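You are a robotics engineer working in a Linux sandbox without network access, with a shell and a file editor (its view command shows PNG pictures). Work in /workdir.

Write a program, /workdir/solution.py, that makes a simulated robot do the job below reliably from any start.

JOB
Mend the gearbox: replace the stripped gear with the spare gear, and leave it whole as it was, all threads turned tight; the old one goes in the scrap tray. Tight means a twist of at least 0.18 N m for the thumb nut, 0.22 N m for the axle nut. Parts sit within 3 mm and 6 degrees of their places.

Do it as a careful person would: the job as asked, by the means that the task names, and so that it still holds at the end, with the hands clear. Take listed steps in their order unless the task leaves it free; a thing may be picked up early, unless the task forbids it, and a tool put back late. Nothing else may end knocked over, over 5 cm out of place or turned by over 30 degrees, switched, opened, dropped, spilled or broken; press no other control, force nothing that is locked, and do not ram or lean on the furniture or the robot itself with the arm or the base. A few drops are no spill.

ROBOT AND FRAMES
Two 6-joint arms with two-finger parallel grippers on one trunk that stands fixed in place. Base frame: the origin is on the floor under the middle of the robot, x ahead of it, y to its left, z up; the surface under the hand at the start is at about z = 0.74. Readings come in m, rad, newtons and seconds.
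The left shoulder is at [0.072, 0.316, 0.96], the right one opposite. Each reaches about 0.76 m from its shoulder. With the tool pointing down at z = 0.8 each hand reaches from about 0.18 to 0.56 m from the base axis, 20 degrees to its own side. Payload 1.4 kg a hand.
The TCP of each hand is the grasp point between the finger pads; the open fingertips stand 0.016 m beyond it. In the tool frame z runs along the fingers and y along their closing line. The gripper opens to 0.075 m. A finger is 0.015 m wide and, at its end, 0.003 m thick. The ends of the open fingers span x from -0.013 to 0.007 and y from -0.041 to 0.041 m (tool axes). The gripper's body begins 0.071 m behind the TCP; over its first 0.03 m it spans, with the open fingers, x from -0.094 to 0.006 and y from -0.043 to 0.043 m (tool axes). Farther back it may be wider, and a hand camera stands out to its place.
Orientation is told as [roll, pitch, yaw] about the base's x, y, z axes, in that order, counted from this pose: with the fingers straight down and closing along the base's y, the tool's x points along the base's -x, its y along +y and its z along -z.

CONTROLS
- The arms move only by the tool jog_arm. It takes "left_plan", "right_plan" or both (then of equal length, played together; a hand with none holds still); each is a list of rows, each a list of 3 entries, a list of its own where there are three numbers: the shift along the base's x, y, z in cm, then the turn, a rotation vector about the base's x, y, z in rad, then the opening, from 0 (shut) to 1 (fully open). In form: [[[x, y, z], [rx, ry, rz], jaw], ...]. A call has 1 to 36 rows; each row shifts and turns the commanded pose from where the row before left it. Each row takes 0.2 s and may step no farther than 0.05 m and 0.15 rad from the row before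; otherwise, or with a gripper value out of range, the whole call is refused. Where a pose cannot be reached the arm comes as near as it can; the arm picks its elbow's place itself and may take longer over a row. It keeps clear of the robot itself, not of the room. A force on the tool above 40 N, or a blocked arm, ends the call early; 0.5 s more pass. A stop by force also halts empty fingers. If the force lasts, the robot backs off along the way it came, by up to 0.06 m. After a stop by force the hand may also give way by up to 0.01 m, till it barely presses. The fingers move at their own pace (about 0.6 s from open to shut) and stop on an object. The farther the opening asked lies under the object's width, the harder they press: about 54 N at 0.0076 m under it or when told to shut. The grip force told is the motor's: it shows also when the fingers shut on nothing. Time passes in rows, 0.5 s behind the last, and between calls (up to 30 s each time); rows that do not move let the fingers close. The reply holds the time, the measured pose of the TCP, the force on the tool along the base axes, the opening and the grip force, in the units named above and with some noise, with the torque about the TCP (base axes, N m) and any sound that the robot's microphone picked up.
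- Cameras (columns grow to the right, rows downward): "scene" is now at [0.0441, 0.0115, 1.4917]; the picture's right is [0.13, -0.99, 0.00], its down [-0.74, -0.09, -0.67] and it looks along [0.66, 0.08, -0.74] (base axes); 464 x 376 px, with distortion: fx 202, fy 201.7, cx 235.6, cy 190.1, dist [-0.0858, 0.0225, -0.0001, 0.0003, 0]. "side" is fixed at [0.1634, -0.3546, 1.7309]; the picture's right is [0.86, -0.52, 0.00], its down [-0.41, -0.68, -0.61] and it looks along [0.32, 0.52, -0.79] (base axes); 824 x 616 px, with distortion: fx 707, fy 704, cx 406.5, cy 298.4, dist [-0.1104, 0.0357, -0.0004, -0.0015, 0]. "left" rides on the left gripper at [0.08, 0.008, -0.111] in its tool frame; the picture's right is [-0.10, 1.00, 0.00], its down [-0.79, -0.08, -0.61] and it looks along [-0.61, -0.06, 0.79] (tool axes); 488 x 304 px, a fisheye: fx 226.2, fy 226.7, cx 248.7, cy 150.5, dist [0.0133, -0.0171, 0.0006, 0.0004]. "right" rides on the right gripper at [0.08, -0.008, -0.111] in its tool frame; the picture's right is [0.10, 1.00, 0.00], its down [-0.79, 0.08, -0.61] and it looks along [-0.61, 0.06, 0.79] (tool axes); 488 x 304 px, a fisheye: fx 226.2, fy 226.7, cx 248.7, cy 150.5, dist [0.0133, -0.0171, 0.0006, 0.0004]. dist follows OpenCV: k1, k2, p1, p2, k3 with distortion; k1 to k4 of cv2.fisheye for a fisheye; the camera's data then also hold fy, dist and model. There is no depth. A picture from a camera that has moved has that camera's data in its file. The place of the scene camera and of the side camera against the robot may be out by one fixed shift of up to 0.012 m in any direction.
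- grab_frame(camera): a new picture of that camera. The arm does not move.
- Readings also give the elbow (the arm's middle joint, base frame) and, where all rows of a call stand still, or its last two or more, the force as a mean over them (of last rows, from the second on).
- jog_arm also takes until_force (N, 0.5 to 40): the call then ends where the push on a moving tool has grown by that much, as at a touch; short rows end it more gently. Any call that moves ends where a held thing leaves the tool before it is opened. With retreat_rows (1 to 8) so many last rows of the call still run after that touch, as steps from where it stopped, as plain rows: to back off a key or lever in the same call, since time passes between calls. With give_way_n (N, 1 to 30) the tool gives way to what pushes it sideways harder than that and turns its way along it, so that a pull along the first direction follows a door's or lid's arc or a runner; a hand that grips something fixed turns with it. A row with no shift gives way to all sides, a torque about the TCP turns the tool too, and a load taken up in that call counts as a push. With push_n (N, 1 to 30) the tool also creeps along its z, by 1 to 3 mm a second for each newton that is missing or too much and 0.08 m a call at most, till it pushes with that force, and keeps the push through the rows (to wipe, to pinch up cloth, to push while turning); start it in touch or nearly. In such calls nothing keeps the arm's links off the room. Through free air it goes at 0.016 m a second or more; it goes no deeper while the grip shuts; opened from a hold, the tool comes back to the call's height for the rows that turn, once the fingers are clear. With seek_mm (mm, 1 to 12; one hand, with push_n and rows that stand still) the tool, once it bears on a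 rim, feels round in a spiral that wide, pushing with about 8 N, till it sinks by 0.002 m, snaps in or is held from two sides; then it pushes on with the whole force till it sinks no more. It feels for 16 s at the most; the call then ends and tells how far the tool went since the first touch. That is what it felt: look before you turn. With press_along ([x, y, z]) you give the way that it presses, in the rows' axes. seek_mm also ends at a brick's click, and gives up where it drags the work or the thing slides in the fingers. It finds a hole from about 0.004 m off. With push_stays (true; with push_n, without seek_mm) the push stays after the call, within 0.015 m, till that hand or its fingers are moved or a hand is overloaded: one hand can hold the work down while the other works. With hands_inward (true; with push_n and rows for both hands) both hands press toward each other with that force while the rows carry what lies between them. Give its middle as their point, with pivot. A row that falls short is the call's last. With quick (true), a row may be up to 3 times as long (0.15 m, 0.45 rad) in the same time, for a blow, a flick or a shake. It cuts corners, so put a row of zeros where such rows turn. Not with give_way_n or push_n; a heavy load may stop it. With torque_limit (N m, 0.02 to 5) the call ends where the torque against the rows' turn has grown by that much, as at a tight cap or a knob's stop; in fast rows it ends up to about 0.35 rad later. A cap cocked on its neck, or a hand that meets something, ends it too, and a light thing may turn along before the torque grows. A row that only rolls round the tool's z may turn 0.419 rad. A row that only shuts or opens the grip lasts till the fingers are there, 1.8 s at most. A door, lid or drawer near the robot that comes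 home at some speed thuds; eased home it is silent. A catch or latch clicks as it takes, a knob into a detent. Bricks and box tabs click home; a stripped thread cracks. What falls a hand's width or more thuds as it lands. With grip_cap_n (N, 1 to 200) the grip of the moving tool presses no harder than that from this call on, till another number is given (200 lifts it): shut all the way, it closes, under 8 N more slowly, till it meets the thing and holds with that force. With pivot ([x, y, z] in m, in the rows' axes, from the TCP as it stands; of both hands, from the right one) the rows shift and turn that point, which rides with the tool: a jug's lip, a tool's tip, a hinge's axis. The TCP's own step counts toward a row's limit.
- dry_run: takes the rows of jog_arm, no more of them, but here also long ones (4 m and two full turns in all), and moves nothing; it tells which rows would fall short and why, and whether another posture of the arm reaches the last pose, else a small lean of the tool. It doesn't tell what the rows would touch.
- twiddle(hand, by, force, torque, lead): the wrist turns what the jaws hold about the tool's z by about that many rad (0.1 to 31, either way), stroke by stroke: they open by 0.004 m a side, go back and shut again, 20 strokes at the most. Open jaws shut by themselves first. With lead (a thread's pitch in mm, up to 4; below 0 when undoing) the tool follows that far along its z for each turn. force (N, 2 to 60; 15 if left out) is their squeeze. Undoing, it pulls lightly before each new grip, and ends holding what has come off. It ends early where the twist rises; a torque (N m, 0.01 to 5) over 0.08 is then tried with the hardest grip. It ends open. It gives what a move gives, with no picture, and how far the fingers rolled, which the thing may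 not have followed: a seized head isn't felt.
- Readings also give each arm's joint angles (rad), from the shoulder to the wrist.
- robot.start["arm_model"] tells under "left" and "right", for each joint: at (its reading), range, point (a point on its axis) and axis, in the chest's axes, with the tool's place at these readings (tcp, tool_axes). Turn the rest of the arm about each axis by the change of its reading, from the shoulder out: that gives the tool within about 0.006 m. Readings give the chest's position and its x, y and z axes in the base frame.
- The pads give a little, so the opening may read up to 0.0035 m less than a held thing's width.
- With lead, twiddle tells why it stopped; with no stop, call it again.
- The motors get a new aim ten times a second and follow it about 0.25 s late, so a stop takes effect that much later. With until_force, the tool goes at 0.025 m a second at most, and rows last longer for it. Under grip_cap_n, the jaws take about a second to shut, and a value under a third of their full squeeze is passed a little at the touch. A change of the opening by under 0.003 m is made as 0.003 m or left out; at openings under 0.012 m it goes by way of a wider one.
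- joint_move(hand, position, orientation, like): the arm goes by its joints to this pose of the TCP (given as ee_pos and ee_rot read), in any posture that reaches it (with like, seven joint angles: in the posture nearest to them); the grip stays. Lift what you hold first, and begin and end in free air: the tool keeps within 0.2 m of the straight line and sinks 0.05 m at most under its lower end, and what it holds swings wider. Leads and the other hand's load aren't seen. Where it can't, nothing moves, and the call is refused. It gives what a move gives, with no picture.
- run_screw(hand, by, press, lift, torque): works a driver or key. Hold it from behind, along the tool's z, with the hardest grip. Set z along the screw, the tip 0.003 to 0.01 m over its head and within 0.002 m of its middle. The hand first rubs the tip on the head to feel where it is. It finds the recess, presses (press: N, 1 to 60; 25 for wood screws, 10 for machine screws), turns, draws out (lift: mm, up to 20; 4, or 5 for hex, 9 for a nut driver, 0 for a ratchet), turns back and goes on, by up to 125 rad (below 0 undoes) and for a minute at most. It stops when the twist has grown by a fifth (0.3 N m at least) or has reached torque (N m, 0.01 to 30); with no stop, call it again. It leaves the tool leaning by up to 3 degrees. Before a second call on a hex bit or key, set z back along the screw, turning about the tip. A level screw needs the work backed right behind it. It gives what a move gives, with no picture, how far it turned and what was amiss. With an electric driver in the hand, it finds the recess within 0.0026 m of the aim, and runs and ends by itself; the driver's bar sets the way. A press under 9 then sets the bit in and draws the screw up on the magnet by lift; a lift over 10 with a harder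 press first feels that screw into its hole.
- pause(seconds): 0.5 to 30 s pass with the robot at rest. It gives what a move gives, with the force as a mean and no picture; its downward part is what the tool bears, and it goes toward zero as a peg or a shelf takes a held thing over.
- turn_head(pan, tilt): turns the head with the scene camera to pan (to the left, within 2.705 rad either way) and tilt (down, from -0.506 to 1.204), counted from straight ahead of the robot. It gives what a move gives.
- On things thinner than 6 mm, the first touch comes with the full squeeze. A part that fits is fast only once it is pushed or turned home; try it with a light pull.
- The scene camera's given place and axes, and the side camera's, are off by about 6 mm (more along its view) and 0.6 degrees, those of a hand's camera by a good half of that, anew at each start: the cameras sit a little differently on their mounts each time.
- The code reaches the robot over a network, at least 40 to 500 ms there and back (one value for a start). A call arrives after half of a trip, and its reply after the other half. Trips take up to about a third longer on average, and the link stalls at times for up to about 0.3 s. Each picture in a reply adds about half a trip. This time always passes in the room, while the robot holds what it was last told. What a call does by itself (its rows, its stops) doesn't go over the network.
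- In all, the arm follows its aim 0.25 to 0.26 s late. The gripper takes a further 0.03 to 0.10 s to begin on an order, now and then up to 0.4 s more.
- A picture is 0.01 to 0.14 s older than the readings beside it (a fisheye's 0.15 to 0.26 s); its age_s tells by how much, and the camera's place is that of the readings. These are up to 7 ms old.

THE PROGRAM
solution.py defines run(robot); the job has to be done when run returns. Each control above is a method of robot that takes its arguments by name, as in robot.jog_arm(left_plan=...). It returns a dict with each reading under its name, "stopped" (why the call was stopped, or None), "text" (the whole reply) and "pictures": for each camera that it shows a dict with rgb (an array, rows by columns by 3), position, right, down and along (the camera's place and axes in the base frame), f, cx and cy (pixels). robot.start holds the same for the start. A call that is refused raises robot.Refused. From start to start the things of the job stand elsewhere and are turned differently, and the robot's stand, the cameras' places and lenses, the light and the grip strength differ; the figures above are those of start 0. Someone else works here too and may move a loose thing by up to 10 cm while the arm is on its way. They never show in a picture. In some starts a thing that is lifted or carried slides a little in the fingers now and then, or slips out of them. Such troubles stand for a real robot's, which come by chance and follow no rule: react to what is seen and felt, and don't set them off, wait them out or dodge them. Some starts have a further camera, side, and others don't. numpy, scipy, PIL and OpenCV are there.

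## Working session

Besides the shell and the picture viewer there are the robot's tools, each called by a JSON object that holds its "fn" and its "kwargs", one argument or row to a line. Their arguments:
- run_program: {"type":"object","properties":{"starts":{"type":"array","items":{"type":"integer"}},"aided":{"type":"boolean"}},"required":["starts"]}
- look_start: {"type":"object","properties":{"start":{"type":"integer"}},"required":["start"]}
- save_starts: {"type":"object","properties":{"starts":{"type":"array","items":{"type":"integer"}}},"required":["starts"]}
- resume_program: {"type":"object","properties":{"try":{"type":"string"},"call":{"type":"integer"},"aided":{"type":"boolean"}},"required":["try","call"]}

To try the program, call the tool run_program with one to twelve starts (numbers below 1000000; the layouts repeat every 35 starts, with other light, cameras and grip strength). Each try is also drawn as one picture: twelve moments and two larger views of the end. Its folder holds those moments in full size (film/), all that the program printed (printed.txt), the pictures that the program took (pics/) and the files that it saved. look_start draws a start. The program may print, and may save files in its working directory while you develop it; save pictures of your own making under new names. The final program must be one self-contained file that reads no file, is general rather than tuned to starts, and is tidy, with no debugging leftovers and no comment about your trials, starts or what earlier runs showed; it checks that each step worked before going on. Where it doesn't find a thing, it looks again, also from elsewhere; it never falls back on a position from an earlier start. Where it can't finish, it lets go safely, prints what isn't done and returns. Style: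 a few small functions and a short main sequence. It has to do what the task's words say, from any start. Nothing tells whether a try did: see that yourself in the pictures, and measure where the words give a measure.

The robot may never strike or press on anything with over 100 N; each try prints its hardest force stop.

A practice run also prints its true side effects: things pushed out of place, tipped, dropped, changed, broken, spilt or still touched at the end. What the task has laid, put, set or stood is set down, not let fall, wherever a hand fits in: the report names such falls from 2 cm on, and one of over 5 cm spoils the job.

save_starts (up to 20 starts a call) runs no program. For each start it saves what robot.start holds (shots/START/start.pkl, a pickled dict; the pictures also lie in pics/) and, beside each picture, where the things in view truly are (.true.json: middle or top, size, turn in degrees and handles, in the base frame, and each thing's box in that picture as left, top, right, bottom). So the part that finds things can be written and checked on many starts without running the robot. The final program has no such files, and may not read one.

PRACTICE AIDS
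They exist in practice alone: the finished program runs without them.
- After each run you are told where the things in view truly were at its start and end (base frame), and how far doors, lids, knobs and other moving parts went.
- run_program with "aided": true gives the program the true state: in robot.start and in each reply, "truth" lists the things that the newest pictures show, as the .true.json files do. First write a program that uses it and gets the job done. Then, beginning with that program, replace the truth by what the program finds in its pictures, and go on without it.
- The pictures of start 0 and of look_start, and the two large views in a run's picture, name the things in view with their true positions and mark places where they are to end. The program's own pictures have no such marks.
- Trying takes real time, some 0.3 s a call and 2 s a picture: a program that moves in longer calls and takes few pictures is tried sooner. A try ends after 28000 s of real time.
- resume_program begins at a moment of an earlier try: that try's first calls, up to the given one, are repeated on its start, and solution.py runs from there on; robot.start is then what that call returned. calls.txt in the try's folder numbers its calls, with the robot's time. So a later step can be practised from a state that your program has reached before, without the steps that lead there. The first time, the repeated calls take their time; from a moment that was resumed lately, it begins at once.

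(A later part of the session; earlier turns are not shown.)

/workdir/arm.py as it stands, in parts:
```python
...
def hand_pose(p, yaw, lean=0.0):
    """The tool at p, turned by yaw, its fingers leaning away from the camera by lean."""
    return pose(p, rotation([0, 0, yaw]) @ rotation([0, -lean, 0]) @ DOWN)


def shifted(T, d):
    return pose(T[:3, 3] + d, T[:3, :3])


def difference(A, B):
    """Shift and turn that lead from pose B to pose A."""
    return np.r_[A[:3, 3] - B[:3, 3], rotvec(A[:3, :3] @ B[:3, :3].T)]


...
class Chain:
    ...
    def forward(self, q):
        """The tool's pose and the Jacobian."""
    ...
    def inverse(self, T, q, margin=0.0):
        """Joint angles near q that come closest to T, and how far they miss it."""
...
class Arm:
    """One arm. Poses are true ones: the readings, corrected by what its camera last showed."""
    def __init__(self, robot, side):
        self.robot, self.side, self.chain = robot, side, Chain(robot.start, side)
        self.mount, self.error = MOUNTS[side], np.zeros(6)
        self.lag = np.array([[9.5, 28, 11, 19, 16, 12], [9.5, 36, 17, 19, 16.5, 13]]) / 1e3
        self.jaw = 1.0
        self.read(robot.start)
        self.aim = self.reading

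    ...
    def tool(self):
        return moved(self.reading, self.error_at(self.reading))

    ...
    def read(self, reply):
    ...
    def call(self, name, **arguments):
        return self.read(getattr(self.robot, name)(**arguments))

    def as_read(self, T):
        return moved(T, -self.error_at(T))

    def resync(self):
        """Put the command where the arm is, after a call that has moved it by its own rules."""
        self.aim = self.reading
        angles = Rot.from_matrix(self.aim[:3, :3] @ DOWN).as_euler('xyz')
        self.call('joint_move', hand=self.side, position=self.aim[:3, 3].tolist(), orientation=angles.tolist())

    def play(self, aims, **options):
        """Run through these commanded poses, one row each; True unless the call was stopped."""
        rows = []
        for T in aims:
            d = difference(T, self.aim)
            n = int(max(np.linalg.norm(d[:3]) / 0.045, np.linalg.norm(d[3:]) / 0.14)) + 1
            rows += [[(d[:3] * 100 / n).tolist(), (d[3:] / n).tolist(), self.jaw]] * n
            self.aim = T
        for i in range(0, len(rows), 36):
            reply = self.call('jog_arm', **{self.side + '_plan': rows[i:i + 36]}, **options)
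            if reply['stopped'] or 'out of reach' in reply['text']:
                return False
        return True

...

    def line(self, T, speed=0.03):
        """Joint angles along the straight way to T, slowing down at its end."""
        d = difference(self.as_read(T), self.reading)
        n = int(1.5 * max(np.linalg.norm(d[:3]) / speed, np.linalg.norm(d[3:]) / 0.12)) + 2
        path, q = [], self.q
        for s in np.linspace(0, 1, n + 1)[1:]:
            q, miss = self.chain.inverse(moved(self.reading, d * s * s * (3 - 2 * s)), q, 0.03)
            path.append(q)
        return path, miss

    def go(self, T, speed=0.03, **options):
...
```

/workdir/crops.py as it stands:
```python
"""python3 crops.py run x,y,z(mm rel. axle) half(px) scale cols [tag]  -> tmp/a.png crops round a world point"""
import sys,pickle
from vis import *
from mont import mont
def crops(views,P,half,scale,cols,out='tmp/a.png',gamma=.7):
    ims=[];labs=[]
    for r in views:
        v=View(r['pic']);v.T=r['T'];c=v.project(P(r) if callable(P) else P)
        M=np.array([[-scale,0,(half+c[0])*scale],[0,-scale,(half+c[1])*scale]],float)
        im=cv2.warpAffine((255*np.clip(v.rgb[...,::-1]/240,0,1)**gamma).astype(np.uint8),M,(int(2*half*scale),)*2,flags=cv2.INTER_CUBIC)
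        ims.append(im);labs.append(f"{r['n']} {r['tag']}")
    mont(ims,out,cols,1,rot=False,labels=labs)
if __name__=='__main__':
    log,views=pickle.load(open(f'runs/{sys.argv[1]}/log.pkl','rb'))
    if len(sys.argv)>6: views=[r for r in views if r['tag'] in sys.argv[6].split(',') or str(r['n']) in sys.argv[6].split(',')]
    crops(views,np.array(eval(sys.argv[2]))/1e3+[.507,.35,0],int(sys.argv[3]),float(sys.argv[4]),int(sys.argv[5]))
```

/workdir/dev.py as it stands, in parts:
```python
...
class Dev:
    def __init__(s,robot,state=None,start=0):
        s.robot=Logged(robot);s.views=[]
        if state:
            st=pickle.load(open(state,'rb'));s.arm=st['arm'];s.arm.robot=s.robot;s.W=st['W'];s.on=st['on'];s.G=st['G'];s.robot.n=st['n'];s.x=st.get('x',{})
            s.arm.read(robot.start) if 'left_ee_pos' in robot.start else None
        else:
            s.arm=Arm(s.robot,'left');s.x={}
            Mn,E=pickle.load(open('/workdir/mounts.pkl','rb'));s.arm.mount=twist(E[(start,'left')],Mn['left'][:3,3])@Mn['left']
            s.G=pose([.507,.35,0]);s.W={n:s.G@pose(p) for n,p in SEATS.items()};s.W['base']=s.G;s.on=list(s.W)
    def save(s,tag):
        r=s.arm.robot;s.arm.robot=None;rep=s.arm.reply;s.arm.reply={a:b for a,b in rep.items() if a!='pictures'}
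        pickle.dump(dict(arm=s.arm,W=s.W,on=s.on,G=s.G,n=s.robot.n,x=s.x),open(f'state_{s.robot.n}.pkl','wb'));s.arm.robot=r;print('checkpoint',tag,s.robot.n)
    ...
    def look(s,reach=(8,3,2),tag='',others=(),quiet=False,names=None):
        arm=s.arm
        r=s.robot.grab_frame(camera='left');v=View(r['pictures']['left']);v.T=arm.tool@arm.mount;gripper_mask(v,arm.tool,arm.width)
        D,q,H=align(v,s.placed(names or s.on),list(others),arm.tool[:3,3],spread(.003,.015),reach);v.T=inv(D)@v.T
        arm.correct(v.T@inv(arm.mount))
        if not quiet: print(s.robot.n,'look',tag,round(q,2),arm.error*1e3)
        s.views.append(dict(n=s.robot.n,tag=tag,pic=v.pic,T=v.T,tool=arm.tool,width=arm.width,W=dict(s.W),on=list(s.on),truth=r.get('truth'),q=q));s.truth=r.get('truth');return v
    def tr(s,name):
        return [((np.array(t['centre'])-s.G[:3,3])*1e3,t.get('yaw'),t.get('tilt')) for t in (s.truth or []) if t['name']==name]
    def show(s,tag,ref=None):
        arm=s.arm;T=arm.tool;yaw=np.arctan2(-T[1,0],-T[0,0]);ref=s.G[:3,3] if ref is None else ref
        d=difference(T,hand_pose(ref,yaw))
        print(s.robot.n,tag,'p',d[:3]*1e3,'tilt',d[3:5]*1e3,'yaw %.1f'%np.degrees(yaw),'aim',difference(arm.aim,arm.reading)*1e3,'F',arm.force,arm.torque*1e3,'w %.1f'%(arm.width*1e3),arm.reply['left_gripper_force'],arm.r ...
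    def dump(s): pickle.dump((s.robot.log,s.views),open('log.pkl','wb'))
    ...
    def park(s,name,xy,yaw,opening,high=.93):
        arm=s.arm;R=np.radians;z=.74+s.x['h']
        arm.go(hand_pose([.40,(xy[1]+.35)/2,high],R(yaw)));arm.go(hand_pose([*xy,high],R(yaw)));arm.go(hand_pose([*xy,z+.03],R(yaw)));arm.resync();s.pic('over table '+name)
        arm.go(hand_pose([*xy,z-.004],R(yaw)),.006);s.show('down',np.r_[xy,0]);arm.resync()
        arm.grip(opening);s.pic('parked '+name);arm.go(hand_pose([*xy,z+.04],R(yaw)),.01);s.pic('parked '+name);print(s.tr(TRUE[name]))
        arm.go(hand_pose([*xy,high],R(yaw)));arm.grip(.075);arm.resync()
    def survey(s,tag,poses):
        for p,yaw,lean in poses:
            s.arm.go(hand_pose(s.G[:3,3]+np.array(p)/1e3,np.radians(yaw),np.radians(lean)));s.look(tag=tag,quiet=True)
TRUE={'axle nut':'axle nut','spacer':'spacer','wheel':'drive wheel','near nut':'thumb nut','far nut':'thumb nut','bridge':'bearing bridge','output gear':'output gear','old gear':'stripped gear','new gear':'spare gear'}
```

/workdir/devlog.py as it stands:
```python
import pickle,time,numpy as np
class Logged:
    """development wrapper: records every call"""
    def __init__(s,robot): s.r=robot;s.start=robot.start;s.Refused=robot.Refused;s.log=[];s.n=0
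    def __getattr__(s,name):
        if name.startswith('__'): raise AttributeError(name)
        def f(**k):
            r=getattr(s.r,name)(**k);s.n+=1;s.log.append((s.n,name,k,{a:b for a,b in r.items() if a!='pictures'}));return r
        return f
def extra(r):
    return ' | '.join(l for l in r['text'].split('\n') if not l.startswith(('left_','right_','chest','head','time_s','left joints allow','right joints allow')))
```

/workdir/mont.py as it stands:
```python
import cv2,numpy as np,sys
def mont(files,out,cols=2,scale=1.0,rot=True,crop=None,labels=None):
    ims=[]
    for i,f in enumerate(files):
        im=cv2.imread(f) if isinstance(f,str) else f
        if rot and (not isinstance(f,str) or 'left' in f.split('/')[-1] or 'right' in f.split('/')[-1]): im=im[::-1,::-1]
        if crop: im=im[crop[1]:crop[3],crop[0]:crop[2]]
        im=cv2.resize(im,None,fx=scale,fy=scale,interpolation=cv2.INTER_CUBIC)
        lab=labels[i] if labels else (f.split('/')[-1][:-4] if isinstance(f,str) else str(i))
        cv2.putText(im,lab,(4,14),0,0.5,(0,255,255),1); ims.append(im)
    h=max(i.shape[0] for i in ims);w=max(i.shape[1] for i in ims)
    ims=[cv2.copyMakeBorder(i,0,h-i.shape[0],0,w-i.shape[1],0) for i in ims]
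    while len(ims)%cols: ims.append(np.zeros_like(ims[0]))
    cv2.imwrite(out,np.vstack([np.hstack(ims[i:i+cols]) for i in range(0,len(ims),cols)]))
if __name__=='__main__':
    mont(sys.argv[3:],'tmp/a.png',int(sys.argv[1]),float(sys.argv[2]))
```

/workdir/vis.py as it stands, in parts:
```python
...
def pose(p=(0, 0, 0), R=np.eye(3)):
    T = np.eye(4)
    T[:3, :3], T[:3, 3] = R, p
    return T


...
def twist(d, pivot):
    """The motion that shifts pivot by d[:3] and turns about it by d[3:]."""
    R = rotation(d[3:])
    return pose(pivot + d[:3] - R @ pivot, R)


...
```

View /workdir/runs/013_start0/film.png

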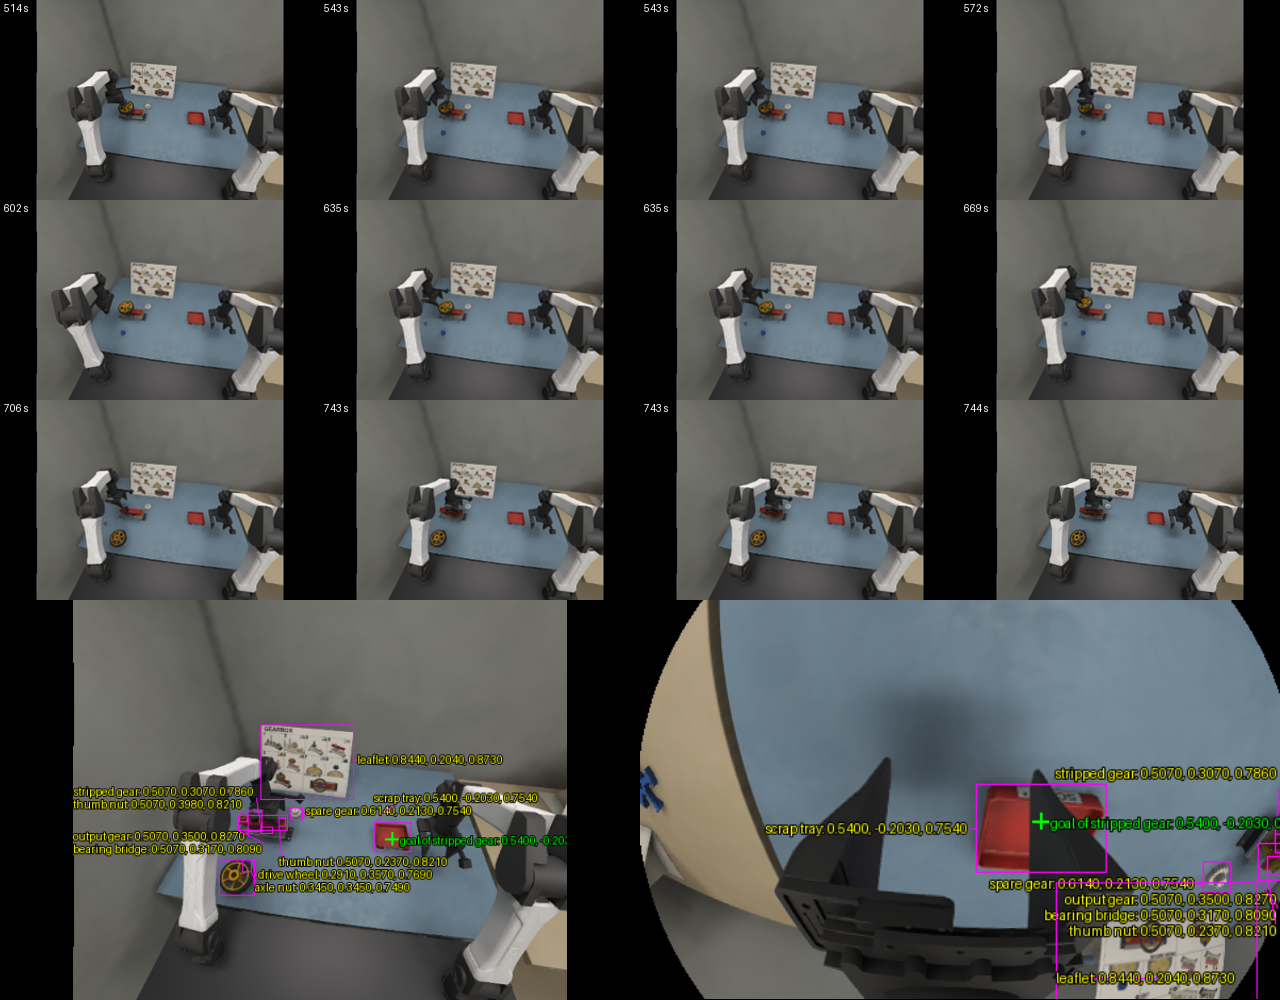

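```bash
cd /workdir; ls runs/013_start0/film runs/013_start0/pics runs/012_start0/pics | tr '\n' ' '; diff <(sed -n 245,290p runs/013_start0/calls.txt) <(sed -n 245,290p runs/012_start0/calls.txt); python3 crops.py 013_start0 0,0,860 50 4 4 nospacer
```

```text
runs/012_start0/pics: 294_left.json 294_left.png 296_left.json 296_left.png 301_left.json 301_left.png 306_left.json 306_left.png 311_left.json 311_left.png 313_left.json 313_left.png 315_left.json 315_left.png 318_left.json 318_left.png 320_left.json 320_left.png 322_left.json 322_left.png 324_left.json 324_left.png 326_left.json 326_left.png 328_left.json 328_left.png 330_left.json 330_left.png  runs/013_start0/film: 00_514s.png 01_543s.png 02_543s.png 03_572s.png 04_602s.png 05_635s.png 06_635s.png 07_669s.png 08_706s.png 09_743s.png 10_743s.png 11_744s.png  runs/013_start0/pics: 337_left.json 337_left.png 339_left.json 339_left.png 341_left.json 341_left.png 343_left.json 343_left.png 349_left.json 349_left.png 353_left.json 353_left.png 355_left.json 355_left.png 361_left.json 361_left.png 363_left.json 363_left.png 366_left.json 366_left.png 368_left.json 368_left.png 370_left.json 370_left.png 372_left.json 372_left.png 374_left.json 374_left.png 376_left.json 376_left.png 379_left.json 379_left.png 382_left.json 382_left.png 384_left.json 384_left.png 387_left.json 387_left.png 392_left.json 392_left.png 396_left.json 396_left.png 398_left.json 398_left.png 404_left.json 404_left.png 407_left.json 407_left.png 409_left.json 409_left.png 411_left.json 411_left.png 413_left.json 413_left.png 415_left.json 415_left.png 417_left.json 417_left.png 419_left.json 419_left.png 421_left.json 421_left.png 423_left.json 423_left.png 425_left.json 425_left.png 427_left.json 427_left.png 429_left.json 429_left.png 432_left.json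 432_left.png 8,46c8,40
< 252 522.7 s jog_arm
< 253 524.0 s joint_move
< 254 524.2 s grab_frame
< 255 527.6 s jog_arm
< 256 529.5 s jog_arm
< 257 532.3 s jog_arm
< 258 534.2 s jog_arm
< 259 534.4 s grab_frame
< 260 537.6 s jog_arm
< 261 539.0 s jog_arm
< 262 539.9 s joint_move
< 263 542.5 s jog_arm
< 264 542.8 s grab_frame
< 265 548.5 s jog_arm
< 266 548.7 s grab_frame
< 267 550.7 s jog_arm
< 268 550.9 s grab_frame
< 269 552.6 s jog_arm
< 270 552.8 s grab_frame
< 271 554.6 s jog_arm
< 272 554.8 s grab_frame
< 273 560.5 s jog_arm
< 274 560.7 s grab_frame
< 275 562.7 s jog_arm
< 276 562.9 s grab_frame
< 277 565.4 s jog_arm
< 278 565.6 s grab_frame
< 279 571.6 s jog_arm
< 280 571.8 s grab_frame
< 281 574.0 s jog_arm
< 282 574.4 s grab_frame
< 283 579.9 s jog_arm
< 284 585.2 s jog_arm
< 285 586.8 s jog_arm
< 286 587.7 s joint_move
< 287 587.9 s grab_frame
< 288 590.3 s jog_arm
< 289 590.5 s grab_frame
< 290 592.8 s jog_arm
---
> 252 524.6 s jog_arm
> 253 525.6 s joint_move
> 254 525.8 s grab_frame
> 255 529.2 s jog_arm
> 256 531.1 s jog_arm
> 257 533.6 s jog_arm
> 258 535.5 s jog_arm
> 259 535.7 s grab_frame
> 260 539.0 s jog_arm
> 261 540.3 s jog_arm
> 262 541.3 s joint_move
> 263 543.9 s jog_arm
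> 264 544.1 s grab_frame
> 265 549.9 s jog_arm
> 266 550.1 s grab_frame
> 267 552.1 s jog_arm
> 268 552.3 s grab_frame
> 269 554.0 s jog_arm
> 270 554.2 s grab_frame
> 271 555.9 s jog_arm
> 272 556.1 s grab_frame
> 273 561.9 s jog_arm
> 274 562.1 s grab_frame
> 275 564.0 s jog_arm
> 276 564.3 s grab_frame
> 277 566.8 s jog_arm
> 278 567.0 s grab_frame
> 279 572.9 s jog_arm
> 280 573.2 s grab_frame
> 281 575.4 s jog_arm
> 282 575.7 s grab_frame
> 283 581.3 s jog_arm
> 284 586.6 s jog_arm
```

View /workdir/tmp/a.png

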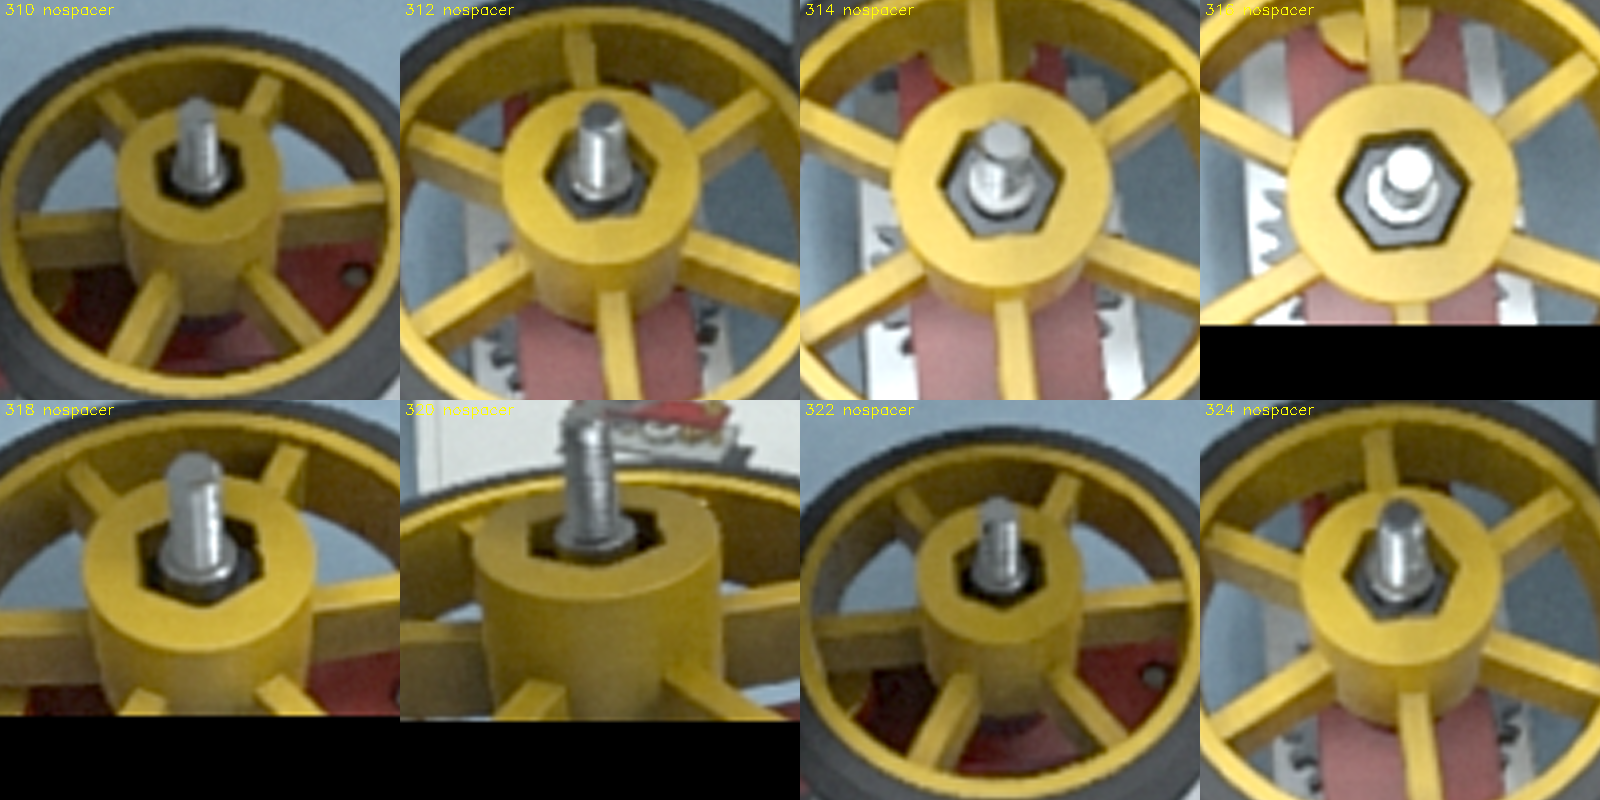

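```bash
cd /workdir; python3 crops.py 013_start0 0,0,840 66 3 4 nowheel
```

```text
(no output)
```

View /workdir/tmp/a.png

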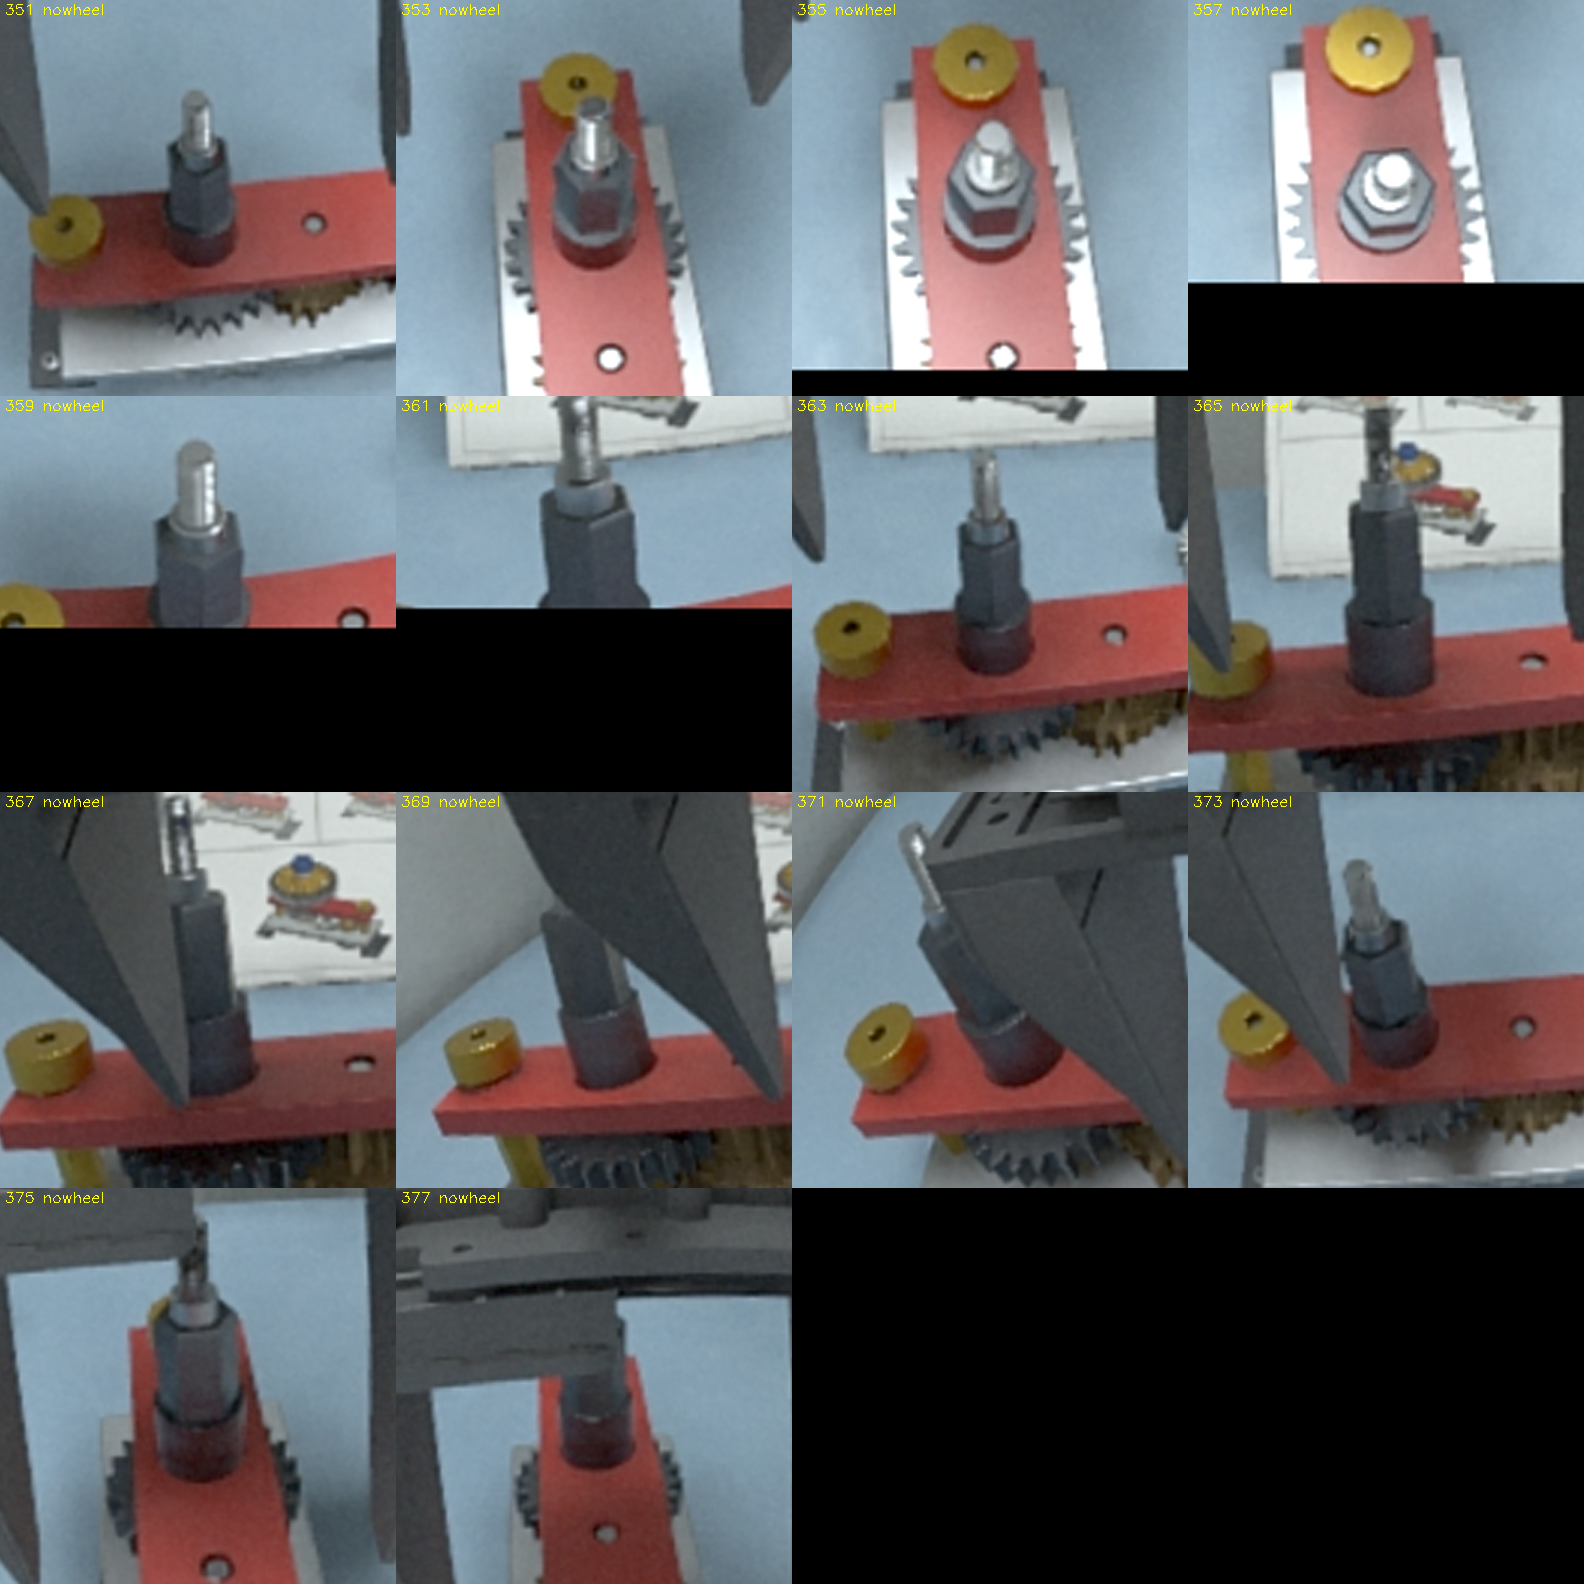

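```bash
cd /workdir; cat > t9.py <<'EOF'
from arm import *
import pickle
np.set_printoptions(precision=2,suppress=True,linewidth=200)
class R: pass
for s in (3,25):
    R.start=pickle.load(open(f'shots/{s}/start.pkl','rb'));arm=Arm(R,'left')
    log=pickle.load(open(f'runs/008_start{s}/log.pkl','rb'))
    E=[];T=[]
    for mode,q0,d,q1,qc,qa,F,M in log:
        J=arm.chain.forward(q1)[1];E.append(qc-q1);T.append(-J.T@np.r_[F,M])
    E=np.array(E);T=np.array(T)
    for j in range(6):
        k,b=np.polyfit(E[:,j],T[:,j],1);print(s,j,'K %.1f b %.3f res %.3f'%(k,b,np.std(T[:,j]-k*E[:,j]-b)))
EOF
python3 t9.py
```

```text
3 0 K 22.0 b 0.049 res 0.241
3 1 K 3.9 b -0.041 res 0.451
3 2 K 43.2 b 0.107 res 0.435
3 3 K 2.0 b 0.082 res 0.510
3 4 K 1.7 b -0.022 res 0.093
3 5 K -0.0 b -0.018 res 0.090
25 0 K 15.6 b 0.019 res 0.273
25 1 K 4.0 b -0.006 res 0.480
25 2 K 48.2 b 0.143 res 0.478
25 3 K 5.3 b 0.152 res 0.545
25 4 K 2.4 b 0.000 res 0.107
25 5 K 1.6 b -0.026 res 0.099
```

```bash
cd /workdir; python3 - <<'EOF'
s=open('arm.py').read()
a=s.index("    def play(self, aims");b=s.index("    def line(self")
s=s[:a]+'''    def queue(self, aims):
        """Add rows that run through these commanded poses."""
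        for T in aims:
            d = difference(T, self.aim)
            n = int(max(np.linalg.norm(d[:3]) / 0.045, np.linalg.norm(d[3:]) / 0.145)) + 1
            self.rows += [[(d[:3] * 100 / n).tolist(), (d[3:] / n).tolist(), self.jaw]] * n
            self.aim = T

    def play(self, aims=(), **options):
        """Run the queued rows, then these poses; True unless the call was stopped."""
        self.queue(aims)
        rows, self.rows = self.rows, []
        for i in range(0, len(rows), 36):
            reply = self.call('jog_arm', **{self.side + '_plan': rows[i:i + 36]}, **options)
            if reply['stopped'] or 'out of reach' in reply['text']:
                return False
        return True

    def leading(self, path):
        """Commands for a path of joint angles, each joint led by as much as its friction makes it lag."""
        path = np.array([self.q] + list(path))
        ahead = path[np.minimum(np.arange(1, len(path)) + 1, len(path) - 1)] - path[:-1]
        way, aims = np.zeros(6), []
        for q, step in zip(path[1:], ahead):
            way = np.where(np.abs(step) > 1e-5, np.sign(step), way) * (np.ptp(path, axis=0) > 0.002)
            lead = q + way * np.where(way > 0, self.lag[0], self.lag[1])
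            aims.append(self.chain.forward(np.clip(lead, *(self.chain.limits.T + [[0.003], [-0.003]])))[0])
        return aims

    def follow(self, path, rest=2, **options):
        aims = self.leading(path)
        return self.play(aims + aims[-1:] * rest, **options)

    def joints(self, poses):
        path, q = [], self.q
        for T in poses:
            q, miss = self.chain.inverse(self.as_read(T), q, 0.03)
            path.append(q)
        return path

'''+s[b:]
s=s.replace("self.jaw = 1.0\n","self.jaw, self.rows = 1.0, []\n")
open('arm.py','w').write(s)
s=open('dev.py').read()
s=s.replace("s.arm.robot=s.robot;s.W","s.arm.robot=s.robot;s.arm.rows=[];s.W")
s+='''
def unscrew(d,name,p,y0,y1,opening,pitch,n=60):
    arm=d.arm;y0,y1=np.radians([y0,y1]);p=np.array(p,float)
    at=lambda yaw,dz=0:hand_pose(p+[0,0,dz],yaw)@pose([-.002,0,0])
    arm.jaw=opening/.075;arm.go(at(y0,.02));arm.resync();d.look(quiet=True);arm.go(at(y0),.006)
    k=int((y1-y0)/.115)+1;ease=np.linspace(0,1,k+1)[1:]
    for i in range(n):
        d.show('at',np.r_[p[:2],0]);z0=arm.tool[2,3];T=arm.tool
        arm.jaw=0;arm.queue([arm.aim])
        aims=arm.leading(arm.joints([twist(np.r_[0,0,0,0,0,(y1-y0)*s],p)@T for s in ease]))
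        end=arm.as_read(twist(np.r_[0,0,0,0,0,(y1-y0)],p)@T)
        arm.play(aims+[shifted(end,[0,0,.02])]*3,grip_cap_n=40);d.show('pull',np.r_[p[:2],0])
        if arm.tool[2,3]>z0+.005: return i+1
        p[2]+=pitch*(y1-y0)/2/np.pi
        arm.queue([arm.reading]);arm.jaw=opening/.075;arm.queue([arm.reading])
        if i%4==3: arm.play();arm.resync();d.look(quiet=True,tag='unscrew');print(d.tr(TRUE[name]))
        arm.follow(arm.joints([at(y1+(y0-y1)*s) for s in ease]))
'''
open('dev.py','w').write(s)
EOF
cat > solution.py <<'EOF'
import sys;sys.path.insert(0,'/workdir')
from dev import *
def run(robot):
    d=Dev(robot,'/workdir/runs/013_start0/state_377.pkl');arm=d.arm
    R=np.radians
    try:
        print('strokes',unscrew(d,'near nut',[.507,.237,.834],-90,90,.042,.001,25))
        d.on.remove('near nut');d.x['h']=.020
        arm.go(shifted(arm.tool,[0,0,.025]),.008);d.look(tag='held near');print(d.tr('thumb nut'))
        d.save('near off')
        d.park('near nut',[.38,.15],0,.045,high=.87)
        d.survey('nonear',[((-50,-113,860),0,0),((0,-113,850),90,0),((0,-80,850),90,0),((20,-113,850),0,30),((-20,-113,850),0,50),((-30,-113,850),0,0)])
        d.save('end')
    finally:
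        d.dump()
EOF
```

```text
(no output)
```

{"fn": "resume_program", "kwargs": {
  "try": "013_start0",
  "call": 377,
  "aided": true
}}

```text
start 0: the program ran to its end; ended at 1203 s after 101 calls; force stops 0; side effects: none; picture: runs/014_start0/film.png
truly, at the start (base frame, m): spare gear middle [0.614, 0.213, 0.754], turned -5.0 degrees; output gear middle [0.507, 0.35, 0.827], turned -90.0 degrees; drive wheel middle [0.507, 0.35, 0.854], turned -90.0 degrees; bearing bridge middle [0.507, 0.317, 0.809], turned -90.0 degrees; spacer middle [0.507, 0.35, 0.877], turned -90.0 degrees; thumb nut middle [0.507, 0.398, 0.821], turned -90.0 degrees; thumb nut middle [0.507, 0.237, 0.821], turned -90.0 degrees; axle nut middle [0.507, 0.35, 0.891], turned -90.0 degrees; stripped gear middle [0.507, 0.307, 0.786], turned -90.0 degrees; scrap tray top [0.54, -0.203, 0.744], turned -88.0 degrees; scrap tray middle [0.54, -0.203, 0.754], turned -88.0 degrees
truly, at the end (base frame, m): spare gear middle [0.614, 0.213, 0.754], turned -5.0 degrees; output gear middle [0.507, 0.35, 0.827], turned -90.0 degrees; drive wheel middle [0.291, 0.357, 0.769], turned 179.0 degrees; bearing bridge middle [0.507, 0.318, 0.809], turned -90.0 degrees; spacer middle [0.399, 0.517, 0.744], turned -180.0 degrees; thumb nut middle [0.507, 0.398, 0.821], turned -90.0 degrees; thumb nut middle [0.507, 0.237, 0.827], turned 88.0 degrees; axle nut middle [0.345, 0.345, 0.749], turned 100.0 degrees; stripped gear middle [0.507, 0.307, 0.786], turned -90.0 degrees; scrap tray top [0.54, -0.203, 0.744], turned -88.0 degrees; scrap tray middle [0.54, -0.203, 0.754], turned -88.0 degrees; leaflet middle [0.844, 0.204, 0.873], turned -92.0 degrees
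6.7  -4.8  12.7 -15.2 -46.3 -24.5] F [ 4.8 -1.2 -0.3] [20. 60. 40.] w 41.9 0.1  
431 pull p [ -0.9   2.4 844.2] tilt [-2.4  8.8] yaw 89.1 aim [  2.9   3.   18.5  13.2 -13.5  18.4] F [ 0.2  1.1 -2.4] [-20. -50. -40.] w 25.8 35.7  
432 at p [ -1.6  -5.8 843.1] tilt [-6.1  4.9] yaw -90.2 aim [  6.2  -4.4  12.8 -19.3 -45.  -19.5] F [ 4.7 -0.9 -0.1] [50. 40. 40.] w 41.6 0.1  
433 pull p [ -1.1   2.7 845.2] tilt [-5.4  6. ] yaw 88.7 aim [ 2.7  3.1 17.9 12.  -9.5 21. ] F [-0.4 -1.3 -3.1] [  0. -90. -70.] w 25.5 31.6  
[(array([   0., -113.,  827.]), -96.0, 0)]
437 at p [ -0.5  -5.9 844.6] tilt [-10.   4.] yaw -90.0 aim [  5.1  -4.2  11.7 -15.4 -44.3 -22.6] F [ 3.3 -1.1  0.1] [ 0. 50. 50.] w 41.6 0.1  
438 pull p [ -1.3   2.5 846.8] tilt [-2.5 12.5] yaw 89.2 aim [  1.8   3.4  17.8  13.2 -15.5  14.6] F [ 0.  -1.3 -1.7] [-10. -70. -50.] w 25.5 31.9  
439 at p [ -2.6  -4.7 844.3] tilt [-4.5  5.5] yaw -90.0 aim [  7.2  -5.4  12.5 -20.9 -45.7 -22.4] F [ 4.8  0.3 -0.2] [70. 40. 50.] w 42.6 0.1  
440 pull p [ -0.9   0.9 847. ] tilt [-4.1 17.3] yaw 88.9 aim [  3.5   3.8  17.3   9.6 -21.7  19.7] F [-0.2 -0.5 -1.7] [-20. -70. -10.] w 25.5 36.6  
441 at p [ -1.8  -5.9 843.7] tilt [-5.5  5.4] yaw -90.2 aim [  6.4  -4.2  13.6 -19.9 -45.4 -18. ] F [ 4.1 -0.7  0.2] [ 0. 30. 40.] w 42.6 0.1  
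442 pull p [ -0.8   2.1 846. ] tilt [-4.3 13.4] yaw 88.4 aim [  2.6   3.8  17.7  10.7 -17.3  24.3] F [ 1.1 -1.3 -1.8] [-40. -80. -80.] w 25.5 36.2  
443 at p [ -2.6  -4.8 844.2] tilt [-6.1  4.8] yaw -90.0 aim [  7.2  -5.3  13.6 -19.3 -44.9 -22.6] F [ 4.5 -0.6 -0.4] [60. 30. 40.] w 41.4 0.1  
444 pull p [ -0.8   0.9 846.9] tilt [-1.3 17.2] yaw 88.5 aim [  3.4   3.9  17.3   8.5 -20.4  27.7] F [-0.6 -0.5 -2.3] [-60. -20. -40.] w 25.8 32.4  
[(array([   0., -113.,  827.]), -99.0, 0)]
448 at p [ -1.2  -5.5 846.4] tilt [-4.4  4.5] yaw -89.9 aim [  5.8  -4.6  12.  -20.9 -45.  -23.8] F [ 4.3 -0.4 -1.2] [-10.  40.  60.] w 41.6 0.1  
449 pull p [ -1.1   2.1 850.5] tilt [-5. 14.] yaw 89.1 aim [  2.3   3.4  15.9  10.2 -17.2  18.4] F [ 0.  -0.1 -2.2] [-70. -60. -40.] w 25.3 29.2  
strokes None
452 look held near 0.79 [  1.8  -2.7   1.3  38.5 -26.8 -19.3]
[(array([  0.,  48., 821.]), -90.0, 0), (array([   0., -113.,  827.]), 88.0, 0)]
checkpoint near off 452
458 down p [ -2.3   0.9 757.5] tilt [10.6 10.9] yaw -0.2 aim [ -2.1   3.2 -13.6  12.8   2.2  15. ] F [-0.6 -0.3  7.1] [-150.  -30.  -10.] w 42.3 0.1  
[(array([  0.,  48., 821.]), -90.0, 0), (array([   0., -113.,  827.]), 88.0, 0)]
checkpoint end 478
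```

```bash
cd /workdir; ls runs; cut -c1-190 runs/014_start0/printed.txt | head -48
```

```text
003_start0
004_start0
005_start0
005_start7
006_start0
007_start3
008_start25
008_start3
009_start0
010_start0
011_start0
012_start0
013_start0
014_start0
382 at p [  0.1  -0.5 834.3] tilt [-2.1 -2. ] yaw -89.5 aim [ -1.5   3.4 -15.1   5.8  21.3 -12.5] F [-0.4 -0.3  1.2] [20. 70. 30.] w 42.1 0.0  
383 pull p [  0.7   1.7 837.4] tilt [5.5 3. ] yaw 89.4 aim [-0.9 -1.1 16.9 -2.7 -0.8 19.3] F [-1.8 -0.2 -5.5] [ -50. -350.  -80.] w 25.3 31.9  
384 at p [ -1.3  -4.2 834.3] tilt [-2.8  5.6] yaw -90.0 aim [  6.1  -6.   12.4 -23.7 -45.  -22. ] F [ 4.8 -1.4 -1.1] [10. 50. 50.] w 42.3 0.0  
385 pull p [  1.    3.8 836.4] tilt [0.2 3. ] yaw 88.8 aim [ 0.2  0.5 17.9  3.3 -8.3 20.6] F [-1.  -0.1 -4.9] [ -20. -360.  -80.] w 25.3 36.4  
386 at p [ -1.1  -5.1 833.9] tilt [-2.8  4.7] yaw -89.6 aim [  5.9  -5.2  13.3 -23.8 -44.3 -29.3] F [ 4.4 -0.4 -0.1] [40. 40. 70.] w 42.1 0.0  
387 pull p [  1.    4.  835.7] tilt [-2.7  0.6] yaw 89.5 aim [ 0.   1.1 18.2  6.  -5.  15.6] F [ 0.2 -0.3 -4.9] [ -30. -340.  -60.] w 25.3 36.3  
388 at p [ -0.9  -5.1 833.7] tilt [-4.6  5.2] yaw -89.6 aim [  5.7  -5.2  14.  -22.  -44.8 -29.6] F [ 4.9 -0.9  0. ] [30. 50. 60.] w 42.1 0.1  
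389 pull p [  0.9   4.3 836.1] tilt [2.4 0.3] yaw 89.6 aim [-0.1  0.8 17.6  2.6 -5.4 13.7] F [-0.3 -0.1 -3.3] [   0. -340.  -70.] w 25.3 36.0  
[(array([   0., -113.,  823.]), -92.0, 0)]
393 at p [ -1.6  -3.5 837.2] tilt [-4.8  5.5] yaw -89.9 aim [  6.4  -6.8  11.1 -21.2 -45.2 -23.4] F [ 4.1 -0.3 -1.2] [20. 70. 40.] w 42.1 0.1  
394 pull p [ -1.1   3.3 839.4] tilt [6.6 8.7] yaw 89.0 aim [  2.8   0.1  17.8  -1.1 -13.8  18.6] F [-2.6 -0.5 -4.8] [ -30. -280.  -70.] w 25.3 35.9  
395 at p [ -1.5  -5.3 836.5] tilt [-5.2  5.8] yaw -89.8 aim [  6.3  -5.   12.3 -20.8 -45.7 -25.5] F [ 5.7 -1.8 -0.3] [70. 70. 20.] w 42.1 0.0  
396 pull p [ -1.1   3.7 838.2] tilt [6.9 7.4] yaw 89.1 aim [  2.7   1.5  18.3  -1.1 -12.8  19.9] F [-0.2 -0.7 -5.4] [   0. -300.  -90.] w 25.3 36.5  
397 at p [ -1.3  -4.8 836.6] tilt [-6.7  6.3] yaw -90.1 aim [  6.1  -5.5  12.7 -19.4 -45.9 -20.4] F [ 5.3 -1.  -1.6] [50. 20. 50.] w 42.1 0.1  
398 pull p [ -1.    3.8 838.6] tilt [10.3  3.7] yaw 88.6 aim [ 2.4  0.9 18.  -3.1 -9.6 22.2] F [-0.8 -1.1 -5.1] [  10. -250.  -10.] w 25.3 35.8  
399 at p [ -2.   -5.6 836.7] tilt [-6.   8.7] yaw -90.1 aim [  6.8  -4.7  13.1 -20.  -48.4 -20.8] F [ 3.9 -0.7 -0.2] [30. 60. 20.] w 42.1 0.0  
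400 pull p [ -0.8   4.4 838.3] tilt [8.4 1.2] yaw 88.9 aim [ 2.9  1.1 18.4 -2.  -9.5 18.2] F [-0.4  0.2 -4.5] [ -40. -230.  -90.] w 25.3 36.2  
[(array([   0., -113.,  825.]), -94.0, 0)]
404 at p [ -1.1  -4.4 838.6] tilt [-3.5  5.5] yaw -90.0 aim [  5.8  -5.8  11.7 -22.6 -45.2 -22.7] F [ 5.4 -1.5 -0.6] [30. 10. 50.] w 42.1 0.0  
405 pull p [ -0.6   3.8 841.4] tilt [5.3 9.6] yaw 88.7 aim [  1.7   0.6  17.2  -1.1 -14.5  24. ] F [ 0.  -0.6 -4.4] [  20. -330.  -70.] w 25.3 35.7  
406 at p [ -0.7  -5.2 838.9] tilt [-3.8  6. ] yaw -90.1 aim [  5.4  -5.   11.9 -22.3 -45.6 -20.6] F [ 4.2 -0.2  0. ] [ 50.  50. -10.] w 42.1 0.1  
407 pull p [ -0.9   4.4 840.8] tilt [3.3 6.9] yaw 88.7 aim [  1.6   0.8  18.1   1.1 -12.3  20.4] F [-1.5  0.  -4.3] [  10. -260.  -40.] w 25.3 36.0  
408 at p [ -1.9  -5.2 838.6] tilt [-2.6  6.6] yaw -90.0 aim [  6.6  -5.   12.7 -23.5 -46.3 -22. ] F [ 4.2 -1.   0.5] [30. 60. 20.] w 42.3 0.1  
409 pull p [ -0.7   4.8 840.2] tilt [1.2 8.5] yaw 88.4 aim [  2.6   0.4  18.4   2.2 -14.3  27.1] F [-0.8 -0.9 -5. ] [  20. -300.  -60.] w 25.3 35.9  
410 at p [ -1.8  -5.5 838.7] tilt [-3.8  4.8] yaw -90.1 aim [  6.5  -4.7  13.1 -22.3 -44.5 -21.5] F [ 3.5 -1.4 -1. ] [30. 80. 10.] w 42.3 0.0  
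411 pull p [ -1.    4.4 840.5] tilt [2.9 9.2] yaw 88.7 aim [  2.8   1.1  18.2   1.5 -13.4  21.2] F [-2.   0.1 -4.6] [  20. -260.  -40.] w 25.3 36.5  
[(array([   0., -113.,  827.]), -95.0, 0)]
415 at p [ -1.8  -5.8 839.9] tilt [-4.4  2.2] yaw -90.0 aim [  6.5  -4.4  12.4 -21.2 -42.5 -22.9] F [ 5.3 -0.3  0.2] [10. 70. 40.] w 42.3 0.1  
416 pull p [ -1.1   3.2 842.3] tilt [ 0.4 16.1] yaw 89.2 aim [  3.    2.6  17.6   4.7 -17.4  15.9] F [-0.1 -0.2 -2.1] [  0. -80. -20.] w 25.5 36.4  
417 at p [ -1.8  -5.6 839.4] tilt [-4.1  3.5] yaw -90.1 aim [  6.5  -4.6  13.4 -21.4 -43.8 -21. ] F [ 5.  -0.9 -0.2] [40. 70. 20.] w 42.6 0.1  
418 pull p [ -1.1   3.1 842.7] tilt [-3.  10.6] yaw 88.8 aim [  3.    2.5  16.7   7.9 -12.9  20.5] F [-0.4 -0.5 -2. ] [-20. -40. -30.] w 25.5 36.1  
419 at p [ -1.9  -5.6 840.4] tilt [-4.4  6.1] yaw -90.2 aim [  6.6  -4.6  12.9 -21.1 -46.1 -18. ] F [ 4.8 -1.1 -0.2] [60. 80. 60.] w 41.6 0.1  
420 pull p [ -1.3   2.9 843.2] tilt [-1.  12.9] yaw 88.6 aim [  3.3   2.7  17.2   6.2 -17.8  20.9] F [-0.7 -0.6 -2.2] [-30. -40. -60.] w 25.5 32.3  
421 at p [ -2.1  -5.7 839.9] tilt [-4.1  3.9] yaw -90.1 aim [  6.8  -4.5  13.9 -21.5 -44.1 -20.2] F [ 4.2 -0.5  0.6] [20. 50. 20.] w 41.6 0.0  
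422 pull p [ -1.    2.9 842.8] tilt [ 0.6 13. ] yaw 88.4 aim [  3.2   2.8  17.1   4.4 -15.6  26.7] F [-0.6 -0.5 -2.1] [-50. -10. -60.] w 25.8 32.0  
[(array([   0., -113.,  827.]), -99.0, 0)]
426 at p [ -0.3  -6.1 841.9] tilt [-4.7  1.9] yaw -89.9 aim [  5.   -4.1  12.5 -20.8 -42.4 -24.3] F [ 4.7 -1.2  0.1] [50. 70. 50.] w 41.6 0.1  
427 pull p [ -1.    2.5 844.3] tilt [-4.3 11.1] yaw 89.2 aim [  1.3   3.6  17.6   9.6 -11.9  15.9] F [-0.5 -0.1 -2. ] [-10. -30. -90.] w 25.8 31.9  
428 at p [ -1.3  -4.7 842.4] tilt [-5.9  5.9] yaw -90.1 aim [  6.   -5.5  12.5 -19.5 -45.9 -19.8] F [ 5.1 -0.5  0.3] [ 30.  30. -10.] w 41.9 0.0  
429 pull p [ -0.8   1.2 844.8] tilt [-7.2  9.7] yaw 88.8 aim [  2.1   3.5  17.6  13.7 -14.3  18.8] F [-1.3  0.1 -1.7] [-50. -70. -40.] w 25.8 31.8  
430 at p [ -2.   -5.4 842.7] tilt [-10.2   5.9] yaw -89.9 aim [  6.7  -4.8  12.7 -15.2 -46.3 -24.5] F [ 4.8 -1.2 -0.3] [20. 60. 40.] w 41.9 0.1  
431 pull p [ -0.9   2.4 844.2] tilt [-2.4  8.8] yaw 89.1 aim [  2.9   3.   18.5  13.2 -13.5  18.4] F [ 0.2  1.1 -2.4] [-20. -50. -40.] w 25.8 35.7  
432 at p [ -1.6  -5.8 843.1] tilt [-6.1  4.9] yaw -90.2 aim [  6.2  -4.4  12.8 -19.3 -45.  -19.5] F [ 4.7 -0.9 -0.1] [50. 40. 40.] w 41.6 0.1  
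433 pull p [ -1.1   2.7 845.2] tilt [-5.4  6. ] yaw 88.7 aim [ 2.7  3.1 17.9 12.  -9.5 21. ] F [-0.4 -1.3 -3.1] [  0. -90. -70.] w 25.5 31.6  
[(array([   0., -113.,  827.]), -96.0, 0)]
437 at p [ -0.5  -5.9 844.6] tilt [-10.   4.] yaw -90.0 aim [  5.1  -4.2  11.7 -15.4 -44.3 -22.6] F [ 3.3 -1.1  0.1] [ 0. 50. 50.] w 41.6 0.1  
438 pull p [ -1.3   2.5 846.8] tilt [-2.5 12.5] yaw 89.2 aim [  1.8   3.4  17.8  13.2 -15.5  14.6] F [ 0.  -1.3 -1.7] [-10. -70. -50.] w 25.5 31.9  
439 at p [ -2.6  -4.7 844.3] tilt [-4.5  5.5] yaw -90.0 aim [  7.2  -5.4  12.5 -20.9 -45.7 -22.4] F [ 4.8  0.3 -0.2] [70. 40. 50.] w 42.6 0.1  
```

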